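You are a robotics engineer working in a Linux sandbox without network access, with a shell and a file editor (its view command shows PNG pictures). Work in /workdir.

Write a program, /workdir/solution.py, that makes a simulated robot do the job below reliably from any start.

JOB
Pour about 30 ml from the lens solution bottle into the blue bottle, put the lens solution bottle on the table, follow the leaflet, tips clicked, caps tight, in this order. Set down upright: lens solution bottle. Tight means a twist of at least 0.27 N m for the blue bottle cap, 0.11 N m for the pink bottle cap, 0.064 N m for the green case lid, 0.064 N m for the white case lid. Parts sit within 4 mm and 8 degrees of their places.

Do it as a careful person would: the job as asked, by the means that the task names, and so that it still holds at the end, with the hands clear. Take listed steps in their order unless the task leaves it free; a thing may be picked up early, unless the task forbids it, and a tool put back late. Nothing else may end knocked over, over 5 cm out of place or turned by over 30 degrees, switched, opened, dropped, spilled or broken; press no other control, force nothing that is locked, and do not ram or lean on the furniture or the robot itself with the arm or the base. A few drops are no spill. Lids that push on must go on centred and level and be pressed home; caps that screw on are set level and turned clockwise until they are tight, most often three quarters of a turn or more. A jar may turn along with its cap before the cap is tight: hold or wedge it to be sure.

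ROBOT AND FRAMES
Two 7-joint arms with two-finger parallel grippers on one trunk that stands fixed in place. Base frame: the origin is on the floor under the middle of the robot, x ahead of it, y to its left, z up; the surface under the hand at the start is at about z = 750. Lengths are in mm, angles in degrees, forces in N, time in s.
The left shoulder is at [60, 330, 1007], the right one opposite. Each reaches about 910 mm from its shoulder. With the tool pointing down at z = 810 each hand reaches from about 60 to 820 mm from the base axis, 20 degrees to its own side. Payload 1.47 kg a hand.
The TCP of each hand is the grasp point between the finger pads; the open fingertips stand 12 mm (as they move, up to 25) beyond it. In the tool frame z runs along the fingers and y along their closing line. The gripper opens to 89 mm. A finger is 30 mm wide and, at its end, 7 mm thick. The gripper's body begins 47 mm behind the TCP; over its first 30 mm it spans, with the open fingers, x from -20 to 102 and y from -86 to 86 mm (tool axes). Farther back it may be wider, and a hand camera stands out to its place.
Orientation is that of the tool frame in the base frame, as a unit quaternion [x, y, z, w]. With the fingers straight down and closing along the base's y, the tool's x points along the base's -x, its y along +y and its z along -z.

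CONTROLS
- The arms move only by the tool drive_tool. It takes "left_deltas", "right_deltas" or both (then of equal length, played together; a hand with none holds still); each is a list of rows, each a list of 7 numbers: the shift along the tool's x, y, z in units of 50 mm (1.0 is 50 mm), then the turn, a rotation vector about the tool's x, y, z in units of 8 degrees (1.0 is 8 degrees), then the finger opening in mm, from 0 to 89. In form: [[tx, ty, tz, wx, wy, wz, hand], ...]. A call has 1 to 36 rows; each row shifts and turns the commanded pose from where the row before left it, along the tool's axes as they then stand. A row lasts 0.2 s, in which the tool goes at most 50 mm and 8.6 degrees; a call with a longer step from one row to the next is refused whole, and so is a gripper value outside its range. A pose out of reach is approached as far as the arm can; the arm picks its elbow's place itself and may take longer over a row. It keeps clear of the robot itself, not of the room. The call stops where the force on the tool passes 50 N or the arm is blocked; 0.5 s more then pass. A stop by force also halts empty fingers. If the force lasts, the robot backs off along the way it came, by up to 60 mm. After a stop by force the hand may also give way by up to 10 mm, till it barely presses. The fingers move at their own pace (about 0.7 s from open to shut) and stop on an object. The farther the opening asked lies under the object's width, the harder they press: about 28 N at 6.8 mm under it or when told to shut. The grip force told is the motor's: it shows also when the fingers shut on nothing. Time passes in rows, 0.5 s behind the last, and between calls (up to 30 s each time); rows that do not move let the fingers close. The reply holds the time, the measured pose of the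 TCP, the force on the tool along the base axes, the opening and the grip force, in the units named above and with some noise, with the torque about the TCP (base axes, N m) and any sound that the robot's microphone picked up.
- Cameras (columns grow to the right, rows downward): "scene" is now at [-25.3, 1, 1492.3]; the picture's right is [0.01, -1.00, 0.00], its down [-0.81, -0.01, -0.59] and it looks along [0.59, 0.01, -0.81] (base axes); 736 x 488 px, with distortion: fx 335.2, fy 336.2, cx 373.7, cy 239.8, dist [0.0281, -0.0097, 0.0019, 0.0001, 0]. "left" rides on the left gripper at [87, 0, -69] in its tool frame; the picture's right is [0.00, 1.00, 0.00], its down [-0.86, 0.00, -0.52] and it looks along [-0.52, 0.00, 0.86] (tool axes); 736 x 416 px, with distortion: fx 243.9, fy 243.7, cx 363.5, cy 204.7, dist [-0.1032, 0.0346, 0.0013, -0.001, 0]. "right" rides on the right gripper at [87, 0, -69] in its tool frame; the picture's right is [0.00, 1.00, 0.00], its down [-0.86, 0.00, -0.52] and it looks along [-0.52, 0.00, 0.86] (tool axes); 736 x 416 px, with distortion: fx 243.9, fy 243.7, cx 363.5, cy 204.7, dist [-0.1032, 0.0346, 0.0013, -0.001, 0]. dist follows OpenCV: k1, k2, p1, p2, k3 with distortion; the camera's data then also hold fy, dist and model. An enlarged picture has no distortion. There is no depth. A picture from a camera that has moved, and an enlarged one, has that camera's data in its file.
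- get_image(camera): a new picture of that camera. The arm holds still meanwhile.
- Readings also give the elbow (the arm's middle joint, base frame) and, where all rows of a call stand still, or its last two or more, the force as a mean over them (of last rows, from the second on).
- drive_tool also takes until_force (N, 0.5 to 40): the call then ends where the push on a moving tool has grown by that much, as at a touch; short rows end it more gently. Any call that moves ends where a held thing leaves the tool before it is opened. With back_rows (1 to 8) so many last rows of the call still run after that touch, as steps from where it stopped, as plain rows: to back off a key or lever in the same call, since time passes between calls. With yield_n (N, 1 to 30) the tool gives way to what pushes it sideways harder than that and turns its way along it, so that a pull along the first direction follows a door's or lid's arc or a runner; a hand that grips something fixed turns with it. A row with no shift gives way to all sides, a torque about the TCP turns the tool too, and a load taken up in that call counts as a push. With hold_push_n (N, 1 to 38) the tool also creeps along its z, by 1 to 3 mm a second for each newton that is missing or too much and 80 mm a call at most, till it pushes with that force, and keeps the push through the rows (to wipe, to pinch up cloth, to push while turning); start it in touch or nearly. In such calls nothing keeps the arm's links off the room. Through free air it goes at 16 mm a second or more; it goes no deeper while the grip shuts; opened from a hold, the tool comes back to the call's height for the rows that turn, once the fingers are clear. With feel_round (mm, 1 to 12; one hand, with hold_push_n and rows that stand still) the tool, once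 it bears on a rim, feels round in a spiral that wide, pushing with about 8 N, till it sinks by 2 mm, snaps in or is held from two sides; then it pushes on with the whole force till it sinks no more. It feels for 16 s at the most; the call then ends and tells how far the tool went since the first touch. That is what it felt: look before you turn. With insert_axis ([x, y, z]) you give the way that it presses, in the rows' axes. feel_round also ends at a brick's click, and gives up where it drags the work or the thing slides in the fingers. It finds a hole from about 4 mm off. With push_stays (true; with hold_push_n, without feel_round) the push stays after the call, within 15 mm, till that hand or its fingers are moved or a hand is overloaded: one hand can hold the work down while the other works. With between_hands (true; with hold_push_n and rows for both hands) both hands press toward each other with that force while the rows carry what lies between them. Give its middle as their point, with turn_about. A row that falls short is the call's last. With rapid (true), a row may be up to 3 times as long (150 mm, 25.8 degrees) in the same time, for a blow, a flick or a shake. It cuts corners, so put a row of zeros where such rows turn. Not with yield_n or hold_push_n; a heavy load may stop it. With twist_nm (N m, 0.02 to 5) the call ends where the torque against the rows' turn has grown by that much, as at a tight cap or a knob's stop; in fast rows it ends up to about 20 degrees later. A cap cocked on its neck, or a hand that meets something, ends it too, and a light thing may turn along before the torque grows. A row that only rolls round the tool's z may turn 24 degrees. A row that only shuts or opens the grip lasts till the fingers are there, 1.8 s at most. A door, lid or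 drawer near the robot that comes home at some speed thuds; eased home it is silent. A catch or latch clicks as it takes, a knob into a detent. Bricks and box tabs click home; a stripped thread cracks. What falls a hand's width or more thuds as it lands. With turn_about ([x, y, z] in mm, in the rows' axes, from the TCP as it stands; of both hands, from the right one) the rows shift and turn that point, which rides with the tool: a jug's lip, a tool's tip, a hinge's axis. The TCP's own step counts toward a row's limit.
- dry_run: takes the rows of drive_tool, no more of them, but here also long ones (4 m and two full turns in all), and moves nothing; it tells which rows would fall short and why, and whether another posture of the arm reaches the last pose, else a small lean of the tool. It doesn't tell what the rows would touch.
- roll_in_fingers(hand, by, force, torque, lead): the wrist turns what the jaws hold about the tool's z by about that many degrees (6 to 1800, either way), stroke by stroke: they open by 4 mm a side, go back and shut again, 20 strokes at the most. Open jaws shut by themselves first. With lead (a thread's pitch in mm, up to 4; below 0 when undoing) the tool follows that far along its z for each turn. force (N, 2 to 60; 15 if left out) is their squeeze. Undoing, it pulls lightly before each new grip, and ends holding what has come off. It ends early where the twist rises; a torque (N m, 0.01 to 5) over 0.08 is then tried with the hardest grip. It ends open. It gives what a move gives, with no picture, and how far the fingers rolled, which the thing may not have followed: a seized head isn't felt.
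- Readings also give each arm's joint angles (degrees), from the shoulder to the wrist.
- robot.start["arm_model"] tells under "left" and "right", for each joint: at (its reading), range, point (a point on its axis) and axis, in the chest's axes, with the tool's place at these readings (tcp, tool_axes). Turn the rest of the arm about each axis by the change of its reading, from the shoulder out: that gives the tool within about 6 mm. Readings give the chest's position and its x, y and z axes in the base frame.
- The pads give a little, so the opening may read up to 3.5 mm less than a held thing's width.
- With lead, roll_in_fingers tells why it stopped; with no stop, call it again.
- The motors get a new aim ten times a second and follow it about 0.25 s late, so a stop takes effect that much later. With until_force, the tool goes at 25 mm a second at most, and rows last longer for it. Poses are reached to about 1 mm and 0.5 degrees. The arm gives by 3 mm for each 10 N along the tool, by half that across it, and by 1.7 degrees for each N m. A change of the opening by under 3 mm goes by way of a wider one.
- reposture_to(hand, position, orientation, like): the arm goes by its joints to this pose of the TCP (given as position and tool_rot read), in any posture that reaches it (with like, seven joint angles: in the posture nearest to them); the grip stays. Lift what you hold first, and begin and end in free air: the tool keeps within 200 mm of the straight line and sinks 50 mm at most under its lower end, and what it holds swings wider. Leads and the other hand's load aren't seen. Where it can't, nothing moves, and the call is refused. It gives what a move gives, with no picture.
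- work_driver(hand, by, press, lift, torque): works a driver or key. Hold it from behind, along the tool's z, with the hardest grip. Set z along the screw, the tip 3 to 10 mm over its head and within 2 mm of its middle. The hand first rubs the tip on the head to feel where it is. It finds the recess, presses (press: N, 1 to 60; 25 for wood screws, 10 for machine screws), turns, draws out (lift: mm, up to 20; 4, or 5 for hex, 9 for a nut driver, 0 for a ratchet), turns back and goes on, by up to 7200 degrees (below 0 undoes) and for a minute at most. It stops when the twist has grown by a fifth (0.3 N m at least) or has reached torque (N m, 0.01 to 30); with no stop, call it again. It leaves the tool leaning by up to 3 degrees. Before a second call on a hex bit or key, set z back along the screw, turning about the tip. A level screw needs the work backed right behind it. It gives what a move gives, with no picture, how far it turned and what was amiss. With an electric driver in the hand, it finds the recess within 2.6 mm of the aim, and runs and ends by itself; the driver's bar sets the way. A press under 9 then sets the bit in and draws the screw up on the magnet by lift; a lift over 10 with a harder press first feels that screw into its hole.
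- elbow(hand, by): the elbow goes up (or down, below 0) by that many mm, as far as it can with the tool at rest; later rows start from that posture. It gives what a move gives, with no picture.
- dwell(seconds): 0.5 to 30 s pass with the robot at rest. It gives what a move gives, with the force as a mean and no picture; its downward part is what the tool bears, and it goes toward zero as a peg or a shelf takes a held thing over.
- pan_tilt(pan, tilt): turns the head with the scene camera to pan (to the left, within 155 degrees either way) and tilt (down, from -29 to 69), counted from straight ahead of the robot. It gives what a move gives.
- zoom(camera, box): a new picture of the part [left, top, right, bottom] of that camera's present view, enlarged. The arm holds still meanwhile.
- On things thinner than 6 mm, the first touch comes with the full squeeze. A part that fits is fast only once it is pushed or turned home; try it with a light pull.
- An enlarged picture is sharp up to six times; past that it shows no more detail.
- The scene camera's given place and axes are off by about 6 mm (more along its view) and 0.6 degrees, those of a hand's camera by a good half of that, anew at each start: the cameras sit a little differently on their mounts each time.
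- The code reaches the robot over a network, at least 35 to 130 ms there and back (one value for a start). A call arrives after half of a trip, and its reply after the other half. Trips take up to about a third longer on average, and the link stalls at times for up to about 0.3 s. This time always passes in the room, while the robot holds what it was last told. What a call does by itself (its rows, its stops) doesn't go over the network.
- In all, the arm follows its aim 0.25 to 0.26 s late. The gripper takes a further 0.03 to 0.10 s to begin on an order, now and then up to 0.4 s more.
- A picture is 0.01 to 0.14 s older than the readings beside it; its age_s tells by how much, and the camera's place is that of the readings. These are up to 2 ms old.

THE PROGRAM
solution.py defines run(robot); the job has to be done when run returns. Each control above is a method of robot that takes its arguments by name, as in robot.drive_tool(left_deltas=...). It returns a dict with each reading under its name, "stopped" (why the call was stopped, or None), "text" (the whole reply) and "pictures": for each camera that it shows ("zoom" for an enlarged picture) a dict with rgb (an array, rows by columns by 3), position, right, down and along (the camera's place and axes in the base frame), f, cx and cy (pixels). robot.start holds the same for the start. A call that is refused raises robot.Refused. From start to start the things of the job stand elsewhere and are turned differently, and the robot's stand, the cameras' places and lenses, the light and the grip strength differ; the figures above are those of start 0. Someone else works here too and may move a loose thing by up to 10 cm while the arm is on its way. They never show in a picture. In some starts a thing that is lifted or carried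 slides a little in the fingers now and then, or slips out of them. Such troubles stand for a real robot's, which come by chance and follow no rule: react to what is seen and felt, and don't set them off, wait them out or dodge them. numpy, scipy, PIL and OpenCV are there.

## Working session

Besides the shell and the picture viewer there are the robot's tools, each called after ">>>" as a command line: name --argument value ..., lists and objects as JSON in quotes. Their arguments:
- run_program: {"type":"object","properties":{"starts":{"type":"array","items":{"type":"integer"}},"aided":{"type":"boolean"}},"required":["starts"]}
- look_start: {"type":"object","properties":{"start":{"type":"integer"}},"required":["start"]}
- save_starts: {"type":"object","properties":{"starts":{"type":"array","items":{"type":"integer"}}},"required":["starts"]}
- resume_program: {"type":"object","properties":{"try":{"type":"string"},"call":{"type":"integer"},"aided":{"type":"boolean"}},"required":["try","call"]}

Start 0 reads:
time: 0.0
left_position: [360.6, 152.9, 1148.8]
left_tool_rot: [0.0, 1.0, 0.0, 0.0]
left_wrist_force: [1.1, 0.1, 0.6]
left_moment: [0.03, -0.04, 0.03]
left_width: 88.9
left_grip_force: 0.0
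left_joint angles: [48.6, -23.5, -13.2, 109.1, -5.2, 93.8, -143.9]
left_elbow: [22.5, 390.3, 1296.0]
right_position: [361.3, -151.1, 1202.0]
right_tool_rot: [0.0, 1.0, 0.0, 0.0]
right_wrist_force: [-0.2, 0.4, 0.3]
right_moment: [0.0, -0.03, 0.01]
right_width: 88.6
right_grip_force: 0.1
right_joint angles: [65.1, -21.3, -24.4, 96.4, -8.8, 102.9, -139.8]
right_elbow: [54.3, -394.9, 1297.5]
chest position: [0.1, -0.1, 1007.0]
chest axes: [[1.0, -0.0002, 0.0], [0.0002, 1.0, 0.0], [0.0, 0.0, 1.0]]
head pan, tilt: [0.8, 53.8]
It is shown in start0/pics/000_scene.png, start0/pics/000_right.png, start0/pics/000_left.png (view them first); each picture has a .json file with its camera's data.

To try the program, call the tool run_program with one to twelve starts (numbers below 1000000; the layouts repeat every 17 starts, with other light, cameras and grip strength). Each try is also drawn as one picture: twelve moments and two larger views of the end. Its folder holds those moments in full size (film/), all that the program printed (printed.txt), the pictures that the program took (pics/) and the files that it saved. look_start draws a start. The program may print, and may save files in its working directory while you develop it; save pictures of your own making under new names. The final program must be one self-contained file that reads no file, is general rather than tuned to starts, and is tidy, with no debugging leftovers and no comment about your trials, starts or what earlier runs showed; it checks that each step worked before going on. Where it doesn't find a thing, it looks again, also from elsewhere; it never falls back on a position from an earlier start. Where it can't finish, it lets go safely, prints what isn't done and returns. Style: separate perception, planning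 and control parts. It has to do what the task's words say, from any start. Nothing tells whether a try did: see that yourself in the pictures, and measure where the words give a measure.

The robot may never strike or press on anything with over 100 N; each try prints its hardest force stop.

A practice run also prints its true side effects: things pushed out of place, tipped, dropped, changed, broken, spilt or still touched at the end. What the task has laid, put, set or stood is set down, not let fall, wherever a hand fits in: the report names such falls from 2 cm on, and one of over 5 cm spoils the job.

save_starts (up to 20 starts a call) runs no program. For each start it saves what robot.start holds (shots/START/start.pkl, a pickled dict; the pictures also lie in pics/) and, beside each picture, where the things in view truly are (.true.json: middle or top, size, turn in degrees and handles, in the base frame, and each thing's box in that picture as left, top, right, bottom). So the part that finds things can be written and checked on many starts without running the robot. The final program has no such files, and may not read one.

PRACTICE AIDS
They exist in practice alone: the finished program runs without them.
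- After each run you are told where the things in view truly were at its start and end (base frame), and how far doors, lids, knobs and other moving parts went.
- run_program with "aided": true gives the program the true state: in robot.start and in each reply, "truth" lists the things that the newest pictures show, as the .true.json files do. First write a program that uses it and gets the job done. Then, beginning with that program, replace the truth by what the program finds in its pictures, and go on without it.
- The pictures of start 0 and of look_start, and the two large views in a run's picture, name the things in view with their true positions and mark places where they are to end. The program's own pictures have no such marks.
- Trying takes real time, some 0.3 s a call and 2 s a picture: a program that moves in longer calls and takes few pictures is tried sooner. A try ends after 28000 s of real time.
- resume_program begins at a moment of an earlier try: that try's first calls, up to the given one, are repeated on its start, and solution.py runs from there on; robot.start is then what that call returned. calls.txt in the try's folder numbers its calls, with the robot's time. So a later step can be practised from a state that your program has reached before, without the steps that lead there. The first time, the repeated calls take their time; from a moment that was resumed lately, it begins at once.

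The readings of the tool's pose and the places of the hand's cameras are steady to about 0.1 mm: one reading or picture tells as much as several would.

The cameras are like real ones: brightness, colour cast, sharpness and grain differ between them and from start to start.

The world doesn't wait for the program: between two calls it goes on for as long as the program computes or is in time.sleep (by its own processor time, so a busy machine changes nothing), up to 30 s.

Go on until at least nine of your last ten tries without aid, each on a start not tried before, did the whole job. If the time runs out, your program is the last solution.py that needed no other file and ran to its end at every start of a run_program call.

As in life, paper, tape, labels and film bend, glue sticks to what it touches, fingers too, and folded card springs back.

```bash
cd /workdir; ls -la . start0 start0/pics; cat start0/pics/*.json; nproc; free -g; python3 -c "import cv2, scipy, numpy; print(cv2.__version__, scipy.__version__, numpy.__version__)"; pip list 2>/dev/null
```

```text
.:
total 16
drwxr-xr-x  4 agent agent 4096 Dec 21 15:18 .
drwxr-xr-x 22 root  root  4096 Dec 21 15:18 ..
drwxr-xr-x  2 agent agent 4096 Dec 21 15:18 pics
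drwxr-xr-x  3 agent agent 4096 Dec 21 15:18 start0

start0:
total 12
drwxr-xr-x 3 agent agent 4096 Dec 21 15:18 .
drwxr-xr-x 4 agent agent 4096 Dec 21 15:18 ..
drwxr-xr-x 2 agent agent 4096 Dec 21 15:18 pics

start0/pics:
total 1200
drwxr-xr-x 2 agent agent   4096 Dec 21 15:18 .
drwxr-xr-x 3 agent agent   4096 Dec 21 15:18 ..
-rw-r--r-- 1 agent agent    267 Jan  1  1970 000_left.json
-rw-r--r-- 1 agent agent 377349 Jan  1  1970 000_left.png
-rw-r--r-- 1 agent agent    269 Jan  1  1970 000_right.json
-rw-r--r-- 1 agent agent 379727 Jan  1  1970 000_right.png
-rw-r--r-- 1 agent agent    271 Jan  1  1970 000_scene.json
-rw-r--r-- 1 agent agent 445221 Jan  1  1970 000_scene.png
{"position": [272.7, 153.4, 1217.9], "right": [0.0001, 1.0, -0.0011], "down": [0.856, 0.0004, 0.517], "along": [0.517, -0.001, -0.856], "f": 243.9, "cx": 363.5, "cy": 204.7, "fy": 243.7, "dist": [-0.1032, 0.0346, 0.0013, -0.001, 0], "model": "radial", "age_s": 0.049}{"position": [275.9, -150.8, 1270.7], "right": [0.0, 1.0, -0.0011], "down": [0.8558, 0.0005, 0.5173], "along": [0.5173, -0.001, -0.8558], "f": 243.9, "cx": 363.5, "cy": 204.7, "fy": 243.7, "dist": [-0.1032, 0.0346, 0.0013, -0.001, 0], "model": "radial", "age_s": 0.042}{"position": [-25.3, 1.0, 1492.3], "right": [0.0135, -0.9999, 0.0], "down": [-0.8071, -0.0109, -0.5903], "along": [0.5903, 0.008, -0.8072], "f": 335.2, "cx": 373.7, "cy": 239.8, "fy": 336.2, "dist": [0.0281, -0.0097, 0.0019, 0.0001, 0], "model": "radial", "age_s": 0.053}2
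               total        used        free      shared  buff/cache   available
Mem:               3           0           3           0           0           3
Swap:              0           0           0
4.12.0 1.16.1 2.3.5
```

View /workdir/start0/pics/000_scene.png

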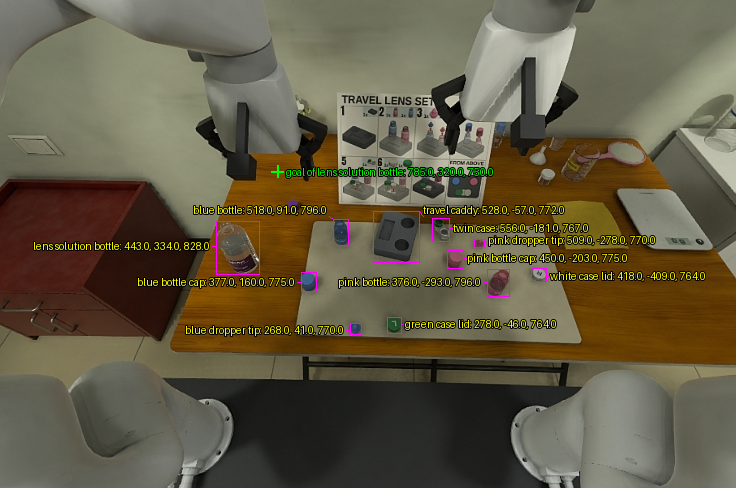

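View /workdir/start0/pics/000_right.png

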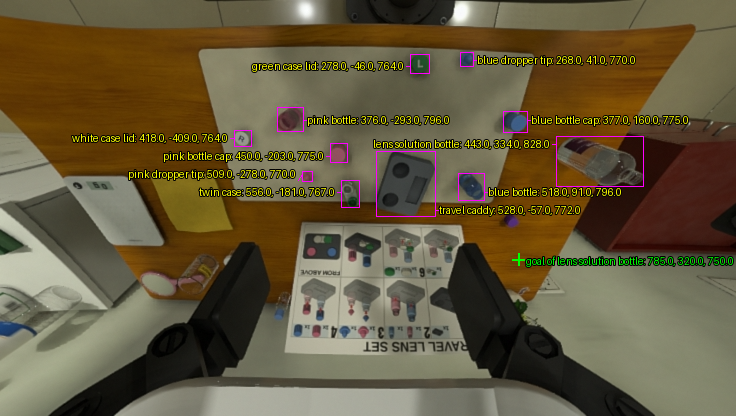

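View /workdir/start0/pics/000_left.png

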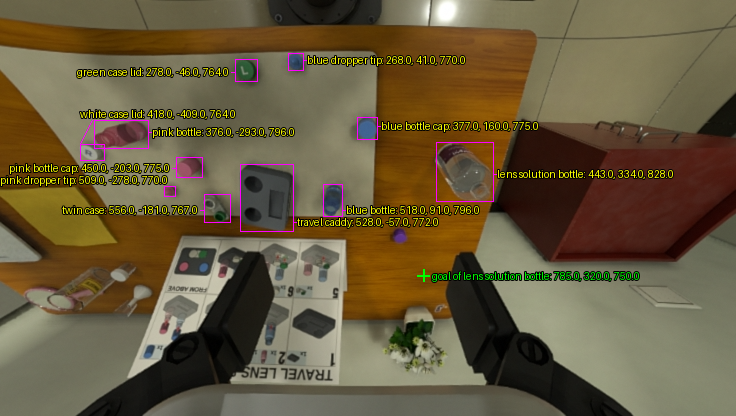

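>>> save_starts --starts '[0,1,2,3,4,5,6,7,8,9,10,11,12,13,14,15,16]'

```text
shots/0: start.pkl, pics/000_scene.true.json, pics/000_right.true.json, pics/000_left.true.json
shots/1: start.pkl, pics/000_scene.true.json, pics/000_right.true.json, pics/000_left.true.json
shots/2: start.pkl, pics/000_scene.true.json, pics/000_right.true.json, pics/000_left.true.json
shots/3: start.pkl, pics/000_scene.true.json, pics/000_right.true.json, pics/000_left.true.json
shots/4: start.pkl, pics/000_scene.true.json, pics/000_right.true.json, pics/000_left.true.json
shots/5: start.pkl, pics/000_scene.true.json, pics/000_right.true.json, pics/000_left.true.json
shots/6: start.pkl, pics/000_scene.true.json, pics/000_right.true.json, pics/000_left.true.json
shots/7: start.pkl, pics/000_scene.true.json, pics/000_right.true.json, pics/000_left.true.json
shots/8: start.pkl, pics/000_scene.true.json, pics/000_right.true.json, pics/000_left.true.json
shots/9: start.pkl, pics/000_scene.true.json, pics/000_right.true.json, pics/000_left.true.json
shots/10: start.pkl, pics/000_scene.true.json, pics/000_right.true.json, pics/000_left.true.json
shots/11: start.pkl, pics/000_scene.true.json, pics/000_right.true.json, pics/000_left.true.json
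shots/12: start.pkl, pics/000_scene.true.json, pics/000_right.true.json, pics/000_left.true.json
shots/13: start.pkl, pics/000_scene.true.json, pics/000_right.true.json, pics/000_left.true.json
shots/14: start.pkl, pics/000_scene.true.json, pics/000_right.true.json, pics/000_left.true.json
shots/15: start.pkl, pics/000_scene.true.json, pics/000_right.true.json, pics/000_left.true.json
shots/16: start.pkl, pics/000_scene.true.json, pics/000_right.true.json, pics/000_left.true.json
```

```bash
cd /workdir; ls -R shots | head -40; cat shots/0/pics/*scene*.true.json | head -200
```

```text
shots:
0
1
10
11
12
13
14
15
16
2
3
4
5
6
7
8
9

shots/0:
pics
start.pkl

shots/0/pics:
000_left.json
000_left.png
000_left.true.json
000_right.json
000_right.png
000_right.true.json
000_scene.json
000_scene.png
000_scene.true.json

shots/1:
pics
start.pkl

shots/1/pics:
000_left.json
{"time_s": 0.0, "things": [{"name": "lens solution bottle", "centre": [443.0, 334.0, 828.0], "size": [67.0, 67.0, 157.0], "yaw": -104.0, "tilt": 0, "foot_top_z": [750.0, 907.0], "box": [216, 221, 259, 274]}, {"name": "blue bottle", "centre": [518.0, 91.0, 796.0], "size": [36.0, 36.0, 76.0], "yaw": 172.0, "tilt": 0, "foot_top_z": [758.0, 834.0], "box": [333, 219, 348, 245]}, {"name": "table", "top": [665.0, -20.0, 750.0], "size": [860.0, 380.0], "yaw": -90.0}, {"name": "travel caddy", "centre": [528.0, -57.0, 772.0], "size": [136.0, 100.0, 28.0], "yaw": 166.0, "tilt": 0, "foot_top_z": [758.0, 786.0], "box": [373, 211, 419, 262]}, {"name": "pink bottle", "centre": [376.0, -293.0, 796.0], "size": [36.0, 36.0, 76.0], "yaw": -144.0, "tilt": 0, "foot_top_z": [758.0, 834.0], "box": [487, 269, 509, 296]}, {"name": "twin case", "centre": [556.0, -181.0, 767.0], "size": [68.0, 28.0, 18.0], "yaw": -163.0, "tilt": 0, "foot_top_z":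 [758.0, 776.0], "box": [432, 218, 449, 241]}, {"name": "blue dropper tip", "centre": [268.0, 41.0, 770.0], "size": [24.0, 24.0, 24.0], "yaw": -136.0, "tilt": 0, "foot_top_z": [758.0, 782.0], "box": [350, 323, 361, 334]}, {"name": "blue bottle cap", "centre": [377.0, 160.0, 775.0], "size": [32.0, 32.0, 34.0], "yaw": -54.0, "tilt": 0, "foot_top_z": [758.0, 792.0], "box": [301, 272, 316, 291]}, {"name": "pink dropper tip", "centre": [509.0, -278.0, 770.0], "size": [24.0, 24.0, 24.0], "yaw": -179.0, "tilt": 0, "foot_top_z": [758.0, 782.0], "box": [474, 239, 484, 247]}, {"name": "pink bottle cap", "centre": [450.0, -203.0, 775.0], "size": [32.0, 32.0, 34.0], "yaw": 153.0, "tilt": 0, "foot_top_z": [758.0, 792.0], "box": [447, 250, 463, 268]}, {"name": "green case lid", "centre": [278.0, -46.0, 764.0], "size": [31.0, 31.0, 13.0], "yaw": 96.0, "tilt": 0, "foot_top_z": [758.0, 771.0], "box": [387, 317, 401, 333]}, {"name": "white case lid", "centre": [418.0, -409.0, 764.0], "size": [31.0, 31.0, 13.0], "yaw": 57.0, "tilt": 0, "foot_top_z": [758.0, 771.0], "box": [531, 268, 546, 281]}]}
```

```bash
cd /workdir; cat > show_truth.py <<'E'
import json,pickle,numpy as np
for s in range(17):
    d=pickle.load(open(f'shots/{s}/start.pkl','rb'))
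    T={}
    for c in ['scene','left','right']:
        for t in json.load(open(f'shots/{s}/pics/000_{c}.true.json'))['things']:
            T[t['name']]=t
    print('---',s,d['left_position'],d['right_position'],d['head pan, tilt'],d['chest position'], d['pictures']['scene']['position'])
    for k in sorted(T):
        t=T[k]; print('   ',k,t.get('centre',t.get('top')),t['size'],t['yaw'],t.get('tilt'),t.get('foot_top_z'), {a:b for a,b in t.items() if a not in('name','centre','top','size','yaw','tilt','foot_top_z','box')})
E
python3 show_truth.py | head -120; python3 -c "
import pickle
d=pickle.load(open('shots/0/start.pkl','rb'))
for k,v in d.items():
    if k=='pictures':
        for c,p in v.items(): print(c,{a:(b.shape if a=='rgb' else b) for a,b in p.items()})
    else: print(k,v)
"
```

```text
--- 0 [360.6, 152.9, 1148.8] [361.3, -151.1, 1202.0] [0.8, 53.8] [0.1, -0.1, 1007.0] [-2.5300e+01  1.0000e+00  1.4923e+03]
    blue bottle [518.0, 91.0, 796.0] [36.0, 36.0, 76.0] 172.0 0 [758.0, 834.0] {}
    blue bottle cap [377.0, 160.0, 775.0] [32.0, 32.0, 34.0] -54.0 0 [758.0, 792.0] {}
    blue dropper tip [268.0, 41.0, 770.0] [24.0, 24.0, 24.0] -136.0 0 [758.0, 782.0] {}
    green case lid [278.0, -46.0, 764.0] [31.0, 31.0, 13.0] 96.0 0 [758.0, 771.0] {}
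    lens solution bottle [443.0, 334.0, 828.0] [67.0, 67.0, 157.0] -104.0 0 [750.0, 907.0] {}
    pink bottle [376.0, -293.0, 796.0] [36.0, 36.0, 76.0] -144.0 0 [758.0, 834.0] {}
    pink bottle cap [450.0, -203.0, 775.0] [32.0, 32.0, 34.0] 153.0 0 [758.0, 792.0] {}
    pink dropper tip [509.0, -278.0, 770.0] [24.0, 24.0, 24.0] -179.0 0 [758.0, 782.0] {}
    table [665.0, -20.0, 750.0] [860.0, 380.0] -90.0 None None {}
    travel caddy [528.0, -57.0, 772.0] [136.0, 100.0, 28.0] 166.0 0 [758.0, 786.0] {}
    twin case [556.0, -181.0, 767.0] [68.0, 28.0, 18.0] -163.0 0 [758.0, 776.0] {}
    white case lid [418.0, -409.0, 764.0] [31.0, 31.0, 13.0] 57.0 0 [758.0, 771.0] {}
stopped None
text time: 0.0
left_position: [360.6, 152.9, 1148.8]
left_tool_rot: [0.0, 1.0, 0.0, 0.0]
left_wrist_force: [1.1, 0.1, 0.6]
left_moment: [0.03, -0.04, 0.03]
left_width: 88.9
left_grip_force: 0.0
left_joint angles: [48.6, -23.5, -13.2, 109.1, -5.2, 93.8, -143.9]
left_elbow: [22.5, 390.3, 1296.0]
right_position: [361.3, -151.1, 1202.0]
right_tool_rot: [0.0, 1.0, 0.0, 0.0]
right_wrist_force: [-0.2, 0.4, 0.3]
right_moment: [0.0, -0.03, 0.01]
right_width: 88.6
right_grip_force: 0.1
right_joint angles: [65.1, -21.3, -24.4, 96.4, -8.8, 102.9, -139.8]
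right_elbow: [54.3, -394.9, 1297.5]
chest position: [0.1, -0.1, 1007.0]
chest axes: [[1.0, -0.0002, 0.0], [0.0002, 1.0, 0.0], [0.0, 0.0, 1.0]]
head pan, tilt: [0.8, 53.8]
time 0.0
left_position [360.6, 152.9, 1148.8]
left_tool_rot [0.0, 1.0, 0.0, 0.0]
left_wrist_force [1.1, 0.1, 0.6]
left_moment [0.03, -0.04, 0.03]
left_width 88.9
left_grip_force 0.0
left_joint angles [48.6, -23.5, -13.2, 109.1, -5.2, 93.8, -143.9]
left_elbow [22.5, 390.3, 1296.0]
right_position [361.3, -151.1, 1202.0]
right_tool_rot [0.0, 1.0, 0.0, 0.0]
right_wrist_force [-0.2, 0.4, 0.3]
right_moment [0.0, -0.03, 0.01]
right_width 88.6
right_grip_force 0.1
right_joint angles [65.1, -21.3, -24.4, 96.4, -8.8, 102.9, -139.8]
right_elbow [54.3, -394.9, 1297.5]
chest position [0.1, -0.1, 1007.0]
chest axes [[1.0, -0.0002, 0.0], [0.0002, 1.0, 0.0], [0.0, 0.0, 1.0]]
head pan, tilt [0.8, 53.8]
scene {'position': array([-2.5300e+01,  1.0000e+00,  1.4923e+03]), 'right': array([ 0.0135, -0.9999,  0.    ]), 'down': array([-0.8071, -0.0109, -0.5903]), 'along': array([ 0.5903,  0.008 , -0.8072]), 'f': 335.2, 'cx': 373.7, 'cy': 239.8, 'fy': 336.2, 'dist': array([ 0.0281, -0.0097,  0.0019,  0.0001,  0.    ]), 'model': 'radial', 'age_s': 0.053, 'rgb': (488, 736, 3)}
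right {'position': array([ 275.9, -150.8, 1270.7]), 'right': array([ 0.    ,  1.    , -0.0011]), 'down': array([8.558e-01, 5.000e-04, 5.173e-01]), 'along': array([ 0.5173, -0.001 , -0.8558]), 'f': 243.9, 'cx': 363.5, 'cy': 204.7, 'fy': 243.7, 'dist': array([-0.1032,  0.0346,  0.0013, -0.001 ,  0.    ]), 'model': 'radial', 'age_s': 0.042, 'rgb': (416, 736, 3)}
left {'position': array([ 272.7,  153.4, 1217.9]), 'right': array([ 1.0e-04,  1.0e+00, -1.1e-03]), 'down': array([8.56e-01, 4.00e-04, 5.17e-01]), 'along': array([ 0.517, -0.001, -0.856]), 'f': 243.9, 'cx': 363.5, 'cy': 204.7, 'fy': 243.7, 'dist': array([-0.1032,  0.0346,  0.0013, -0.001 ,  0.    ]), 'model': 'radial', 'age_s': 0.049, 'rgb': (416, 736, 3)}
arm_model {'left': {'at': [48.58, -23.5, -13.22, 109.13, -5.24, 93.79, -143.94], 'range': [[-175.0, 175.0], [-116.0, 118.0], [-175.0, 175.0], [-3.0, 181.0], [-175.0, 175.0], [-95.0, 178.0], [-175.0, 175.0]], 'point': [[60.0, 330.0, 0.0], [60.0, 330.0, 0.0], [-17.3, 417.6, 268.7], [22.7, 390.4, 289.1], [299.0, 197.9, 388.7], [299.0, 197.9, 388.7], [360.4, 153.1, 291.7]], 'axis': [[0.0, 0.0, -1.0], [0.7498, 0.6616, 0.0], [0.2638, -0.299, -0.9171], [0.5912, 0.8013, -0.0912], [-0.8065, 0.5875, -0.0661], [0.5888, 0.8083, 0.0], [0.0, 0.0, 1.0]], 'slides': [False, False, False, False, False, False, False], 'tcp': [360.4, 153.1, 141.9], 'tool_axes': [[-1.0, 0.0002, 0.0], [0.0002, 1.0, 0.0], [0.0, 0.0, -1.0]]}, 'right': {'at': [65.07, -21.26, -24.39, 96.43, -8.84, 102.93, -139.81], 'range': [[-175.0, 175.0], [-116.0, 118.0], [-175.0, 175.0], [-3.0, 181.0], [-175.0, 175.0], [-95.0, 178.0], [-175.0, 175.0]], 'point': [[60.0, -330.0, 0.0], [60.0, -330.0, 0.0], [15.2, -426.3, 273.1], [53.7, -395.1, 290.4], [303.3, -199.8, 441.7], [303.3, -199.8, 441.7], [361.4, -150.8, 344.7]],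 'axis': [[0.0, 0.0, 1.0], [-0.9069, 0.4215, 0.0], [-0.1528, -0.3288, 0.932], [-0.6638, 0.7328, 0.1497], [0.7447, 0.6288, 0.2237], [-0.6451, 0.7641, -0.0001], [0.0, 0.0, -1.0]], 'slides': [False, False, False, False, False, False, False], 'tcp': [361.4, -150.8, 194.9], 'tool_axes': [[-1.0, 0.0002, 0.0], [0.0002, 1.0, 0.0], [0.0, 0.0, -1.0]]}}Traceback (most recent call last):
  File "/workdir/show_truth.py", line 8, in <module>
    print('---',s,d['left_position'],d['right_position'],d['head pan, tilt'],d['chest position'], d['pictures']['scene']['position'])
                                                         ~^^^^^^^^^^^^^^^^^^
KeyError: 'head pan, tilt'
```

```bash
cd /workdir; python3 -c "
from PIL import Image
for k,rng in enumerate([range(0,6),range(6,12),range(12,17)]):
    W=Image.new('RGB',(736*2,488*3))
    for i,s in enumerate(rng):
        W.paste(Image.open(f'shots/{s}/pics/000_scene.png'),((i%2)*736,(i//2)*488))
    W.save(f'pics/m{k}.png')
"
```

```text
(no output)
```

```bash
cd /workdir; python3 -c "
import pickle
for s in range(17):
  d=pickle.load(open(f'shots/{s}/start.pkl','rb'))
  print(s,[k for k in d if 'head' in k or 'pan' in k], d['text'].split('\n')[-1], d['left_position'],d['right_position'],d['chest position'],d['pictures']['scene']['position'],d['pictures']['scene']['rgb'].shape,d['pictures']['scene']['f'],d['pictures']['left']['f'])
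"; sed -i "s/,d\['head pan, tilt'\]//" show_truth.py; python3 show_truth.py | sed -n 14,80p
```

```text
0 ['head pan, tilt'] head pan, tilt: [0.8, 53.8] [360.6, 152.9, 1148.8] [361.3, -151.1, 1202.0] [0.1, -0.1, 1007.0] [-2.5300e+01  1.0000e+00  1.4923e+03] (488, 736, 3) 335.2 243.9
1 [] chest axes: [[1.0, -0.0002, 0.0], [0.0002, 1.0, 0.0], [0.0, 0.0, 1.0]] [375.8, 110.4, 1187.9] [363.7, -145.5, 1193.8] [0.1, -0.2, 1007.0] [ 140.1  757.6 1565.2] (488, 736, 3) 653.3 243.9
2 [] chest axes: [[1.0, -0.0002, 0.0], [0.0002, 1.0, 0.0], [0.0, 0.0, 1.0]] [325.7, 217.7, 1198.4] [372.6, -120.8, 1151.6] [0.2, 0.0, 1007.1] [ -40.7 1197.9 1709.7] (488, 736, 3) 656.4 243.9
3 [] chest axes: [[1.0, 0.0, 0.0], [0.0, 1.0, 0.0], [0.0, 0.0, 1.0]] [336.3, 200.5, 1141.0] [371.4, -124.3, 1200.8] [0.1, 0.1, 1007.0] [-107.5 -865.5 1171.1] (488, 736, 3) 656.4 243.9
4 [] chest axes: [[1.0, -0.0002, 0.0], [0.0002, 1.0, 0.0], [0.0, 0.0, 1.0]] [383.3, 80.5, 1210.8] [330.8, -209.7, 1133.9] [-0.1, 0.0, 1007.3] [  -5.   802.2 1315. ] (488, 736, 3) 628.7 243.9
5 [] chest axes: [[1.0, -0.0002, 0.0], [0.0002, 1.0, 0.0], [0.0, 0.0, 1.0]] [340.8, 192.9, 1129.1] [352.3, -171.3, 1139.1] [0.1, -0.1, 1007.2] [ 229.2 -864.2 1527.1] (488, 736, 3) 538.7 243.9
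6 [] chest axes: [[1.0, -0.0002, 0.0], [0.0002, 1.0, 0.0], [0.0, 0.0, 1.0]] [392.1, 245.6, 1109.4] [384.0, -77.1, 1121.5] [0.0, 0.1, 1007.0] [ -92.9  956.3 1145.8] (488, 736, 3) 656.4 243.9
7 [] chest axes: [[1.0, 0.0, 0.0], [0.0, 1.0, 0.0], [0.0, 0.0, 1.0]] [374.3, 115.3, 1159.8] [397.9, -236.3, 1109.5] [0.2, -0.1, 1007.0] [-113.7 -192.8 2265.5] (488, 736, 3) 579.9 243.9
8 ['head pan, tilt'] head pan, tilt: [2.9, 53.8] [382.7, 260.5, 1122.8] [376.7, -107.3, 1193.1] [-0.1, -0.0, 1007.1] [ -25.3    3.9 1492.3] (488, 736, 3) 341.1 243.9
9 [] chest axes: [[1.0, 0.0, 0.0], [0.0, 1.0, 0.0], [0.0, 0.0, 1.0]] [330.0, 211.2, 1148.9] [375.2, -111.7, 1148.9] [0.0, 0.0, 1007.1] [  -19.  -1162.6  1645.9] (488, 736, 3) 656.4 243.9
10 [] chest axes: [[1.0, -0.0002, 0.0], [0.0002, 1.0, 0.0], [0.0, 0.0, 1.0]] [332.2, 207.4, 1126.9] [457.6, -70.2, 1126.5] [-0.0, -0.0, 1007.1] [ -21.4 1181.  1752.3] (488, 736, 3) 656.4 243.9
11 [] chest axes: [[1.0, -0.0002, 0.0], [0.0002, 1.0, 0.0], [0.0, 0.0, 1.0]] [323.6, 220.6, 1207.4] [385.7, -68.4, 1189.2] [-0.1, 0.0, 1007.0] [ 148.1  758.2 1720.6] (488, 736, 3) 653.9 243.9
12 [] chest axes: [[1.0, -0.0002, 0.0], [0.0002, 1.0, 0.0], [0.0, 0.0, 1.0]] [359.3, 155.8, 1125.9] [359.8, -154.6, 1175.5] [-0.1, 0.1, 1007.1] [ 257.3  877.5 1525.2] (488, 736, 3) 579.7 243.9
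13 [] chest axes: [[1.0, -0.0002, 0.0], [0.0002, 1.0, 0.0], [0.0, 0.0, 1.0]] [401.8, 229.9, 1125.8] [362.1, -148.6, 1116.7] [0.1, 0.2, 1007.0] [  144.5 -1131.3  1626.2] (488, 736, 3) 656.4 243.9
14 [] chest axes: [[1.0, -0.0002, 0.0], [0.0002, 1.0, 0.0], [0.0, 0.0, 1.0]] [368.5, 132.1, 1107.0] [344.3, -186.4, 1199.8] [0.2, -0.0, 1007.1] [ -40.6 -852.6 1497.7] (488, 736, 3) 627.1 243.9
15 [] chest axes: [[1.0, -0.0002, 0.0], [0.0002, 1.0, 0.0], [0.0, 0.0, 1.0]] [366.2, 138.8, 1209.1] [356.6, -161.9, 1167.6] [-0.0, 0.0, 1007.0] [ 154.3 -595.8 1801.2] (488, 736, 3) 519.9 243.9
16 [] chest axes: [[1.0, -0.0002, 0.0], [0.0002, 1.0, 0.0], [0.0, 0.0, 1.0]] [319.8, 225.9, 1152.2] [381.9, -87.2, 1129.3] [-0.1, 0.0, 1006.9] [ 232.8  796.  1720.8] (488, 736, 3) 632.5 243.9
--- 1 [375.8, 110.4, 1187.9] [363.7, -145.5, 1193.8] [0.1, -0.2, 1007.0] [ 140.1  757.6 1565.2]
    blue bottle [397.0, -56.0, 796.0] [36.0, 36.0, 76.0] 9.0 0 [758.0, 834.0] {}
    blue bottle cap [480.0, 2.0, 775.0] [32.0, 32.0, 34.0] 116.0 0 [758.0, 792.0] {}
    blue dropper tip [285.0, 139.0, 770.0] [24.0, 24.0, 24.0] -135.0 0 [758.0, 782.0] {}
    cream work board [416.0, -172.0, 754.0] [640.0, 330.0, 8.0] -93.0 0 [750.0, 758.0] {}
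    green case lid [556.0, -19.0, 764.0] [31.0, 31.0, 13.0] -82.0 0 [758.0, 771.0] {}
    lens solution bottle [431.0, 258.0, 828.0] [67.0, 67.0, 157.0] -125.0 0 [750.0, 907.0] {}
    pink bottle [318.0, 31.0, 796.0] [36.0, 36.0, 76.0] -110.0 0 [758.0, 834.0] {}
    pink bottle cap [264.0, -352.0, 775.0] [32.0, 32.0, 34.0] 121.0 0 [758.0, 792.0] {}
    pink dropper tip [443.0, -312.0, 770.0] [24.0, 24.0, 24.0] 122.0 0 [758.0, 782.0] {}
    table [665.0, -70.0, 750.0] [860.0, 380.0] -90.0 None None {}
    travel caddy [382.0, -191.0, 772.0] [136.0, 100.0, 28.0] 47.0 0 [758.0, 786.0] {}
    twin case [557.0, -108.0, 767.0] [68.0, 28.0, 18.0] -14.0 0 [758.0, 776.0] {}
    white case lid [527.0, -242.0, 764.0] [31.0, 31.0, 13.0] -49.0 0 [758.0, 771.0] {}
--- 2 [325.7, 217.7, 1198.4] [372.6, -120.8, 1151.6] [0.2, 0.0, 1007.1] [ -40.7 1197.9 1709.7]
    blue bottle [367.0, 107.0, 796.0] [36.0, 36.0, 76.0] -66.0 0 [758.0, 834.0] {}
    blue bottle cap [520.0, 150.0, 775.0] [32.0, 32.0, 34.0] -36.0 0 [758.0, 792.0] {}
    blue dropper tip [522.0, -73.0, 770.0] [24.0, 24.0, 24.0] -28.0 0 [758.0, 782.0] {}
    cream work board [411.0, -23.0, 754.0] [640.0, 330.0, 8.0] -92.0 0 [750.0, 758.0] {}
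    green case lid [342.0, 243.0, 764.0] [31.0, 31.0, 13.0] 123.0 0 [758.0, 771.0] {}
    lens solution bottle [447.0, 423.0, 828.0] [67.0, 67.0, 157.0] 104.0 0 [750.0, 907.0] {}
    pink bottle [443.0, -317.0, 796.0] [36.0, 36.0, 76.0] -21.0 0 [758.0, 834.0] {}
    pink bottle cap [368.0, -167.0, 775.0] [32.0, 32.0, 34.0] 93.0 0 [758.0, 792.0] {}
    pink dropper tip [296.0, -254.0, 770.0] [24.0, 24.0, 24.0] 76.0 0 [758.0, 782.0] {}
    table [665.0, 80.0, 750.0] [860.0, 380.0] -90.0 None None {}
    travel caddy [383.0, -11.0, 772.0] [136.0, 100.0, 28.0] 97.0 0 [758.0, 786.0] {}
    twin case [526.0, -16.0, 767.0] [68.0, 28.0, 18.0] -19.0 0 [758.0, 776.0] {}
    white case lid [545.0, 46.0, 764.0] [31.0, 31.0, 13.0] 35.0 0 [758.0, 771.0] {}
--- 3 [336.3, 200.5, 1141.0] [371.4, -124.3, 1200.8] [0.1, 0.1, 1007.0] [-107.5 -865.5 1171.1]
    blue bottle [417.0, -125.0, 796.0] [36.0, 36.0, 76.0] 6.0 0 [758.0, 834.0] {}
    blue bottle cap [461.0, 191.0, 775.0] [32.0, 32.0, 34.0] -9.0 0 [758.0, 792.0] {}
    blue dropper tip [423.0, 246.0, 770.0] [24.0, 24.0, 24.0] 93.0 0 [758.0, 782.0] {}
    green case lid [577.0, -29.0, 764.0] [31.0, 31.0, 13.0] -121.0 0 [758.0, 771.0] {}
    lens solution bottle [408.0, 343.0, 828.0] [67.0, 67.0, 157.0] 0.0 0 [750.0, 907.0] {}
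    pink bottle [300.0, -69.0, 796.0] [36.0, 36.0, 76.0] -24.0 0 [758.0, 834.0] {}
    pink bottle cap [373.0, -250.0, 775.0] [32.0, 32.0, 34.0] -6.0 0 [758.0, 792.0] {}
    pink dropper tip [443.0, 0.0, 770.0] [24.0, 24.0, 24.0] 146.0 0 [758.0, 782.0] {}
    table [665.0, 30.0, 750.0] [860.0, 380.0] -90.0 None None {}
    travel caddy [549.0, -150.0, 772.0] [136.0, 100.0, 28.0] 91.0 0 [758.0, 786.0] {}
    twin case [524.0, 197.0, 767.0] [68.0, 28.0, 18.0] -84.0 0 [758.0, 776.0] {}
    white case lid [499.0, 71.0, 764.0] [31.0, 31.0, 13.0] -110.0 0 [758.0, 771.0] {}
--- 4 [383.3, 80.5, 1210.8] [330.8, -209.7, 1133.9] [-0.1, 0.0, 1007.3] [  -5.   802.2 1315. ]
    blue bottle [365.0, -92.0, 796.0] [36.0, 36.0, 76.0] 149.0 0 [758.0, 834.0] {}
    blue bottle cap [435.0, 130.0, 775.0] [32.0, 32.0, 34.0] 63.0 0 [758.0, 792.0] {}
    blue dropper tip [554.0, -148.0, 770.0] [24.0, 24.0, 24.0] 29.0 0 [758.0, 782.0] {}
    cream work board [418.0, -164.0, 754.0] [640.0, 330.0, 8.0] -91.0 0 [750.0, 758.0] {}
    green case lid [392.0, -148.0, 764.0] [31.0, 31.0, 13.0] 180.0 0 [758.0, 771.0] {}
    lens solution bottle [367.0, 255.0, 828.0] [67.0, 67.0, 157.0] -132.0 0 [750.0, 907.0] {}
    pink bottle [416.0, -226.0, 796.0] [36.0, 36.0, 76.0] 55.0 0 [758.0, 834.0] {}
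    pink bottle cap [291.0, -157.0, 775.0] [32.0, 32.0, 34.0] 47.0 0 [758.0, 792.0] {}
    pink dropper tip [457.0, -357.0, 770.0] [24.0, 24.0, 24.0] 7.0 0 [758.0, 782.0] {}
    table [665.0, -70.0, 750.0] [860.0, 380.0] -90.0 None None {}
    travel caddy [543.0, -29.0, 772.0] [136.0, 100.0, 28.0] -93.0 0 [758.0, 786.0] {}
    twin case [504.0, -285.0, 767.0] [68.0, 28.0, 18.0] 67.0 0 [758.0, 776.0] {}
    white case lid [257.0, -61.0, 764.0] [31.0, 31.0, 13.0] 68.0 0 [758.0, 771.0] {}
--- 5 [340.8, 192.9, 1129.1] [352.3, -171.3, 1139.1] [0.1, -0.1, 1007.2] [ 229.2 -864.2 1527.1]
    blue bottle [366.0, -18.0, 796.0] [36.0, 36.0, 76.0] -46.0 0 [758.0, 834.0] {}
    blue bottle cap [535.0, 89.0, 775.0] [32.0, 32.0, 34.0] -92.0 0 [758.0, 792.0] {}
    blue dropper tip [463.0, 62.0, 770.0] [24.0, 24.0, 24.0] 66.0 0 [758.0, 782.0] {}
    cream work board [476.0, -89.0, 754.0] [640.0, 330.0, 8.0] -93.0 0 [750.0, 758.0] {}
    green case lid [474.0, 165.0, 764.0] [31.0, 31.0, 13.0] 175.0 0 [758.0, 771.0] {}
    lens solution bottle [488.0, 308.0, 828.0] [67.0, 67.0, 157.0] 126.0 0 [750.0, 907.0] {}
    pink bottle [618.0, -169.0, 796.0] [36.0, 36.0, 76.0] -74.0 0 [758.0, 834.0] {}
    pink bottle cap [562.0, -224.0, 775.0] [32.0, 32.0, 34.0] 99.0 0 [758.0, 792.0] {}
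    pink dropper tip [352.0, -371.0, 770.0] [24.0, 24.0, 24.0] -31.0 0 [758.0, 782.0] {}
    table [715.0, -20.0, 750.0] [860.0, 380.0] -90.0 None None {}
    travel caddy [459.0, -80.0, 772.0] [136.0, 100.0, 28.0] 85.0 0 [758.0, 786.0] {}Traceback (most recent call last):
  File "/workdir/show_truth.py", line 10, in <module>
    t=T[k]; print('   ',k,t.get('centre',t.get('top')),t['size'],t['yaw'],t.get('tilt'),t.get('foot_top_z'), {a:b for a,b in t.items() if a not in('name','centre','top','size','yaw','tilt','foot_top_z','box')})
                                                       ~^^^^^^^^
KeyError: 'size'
```

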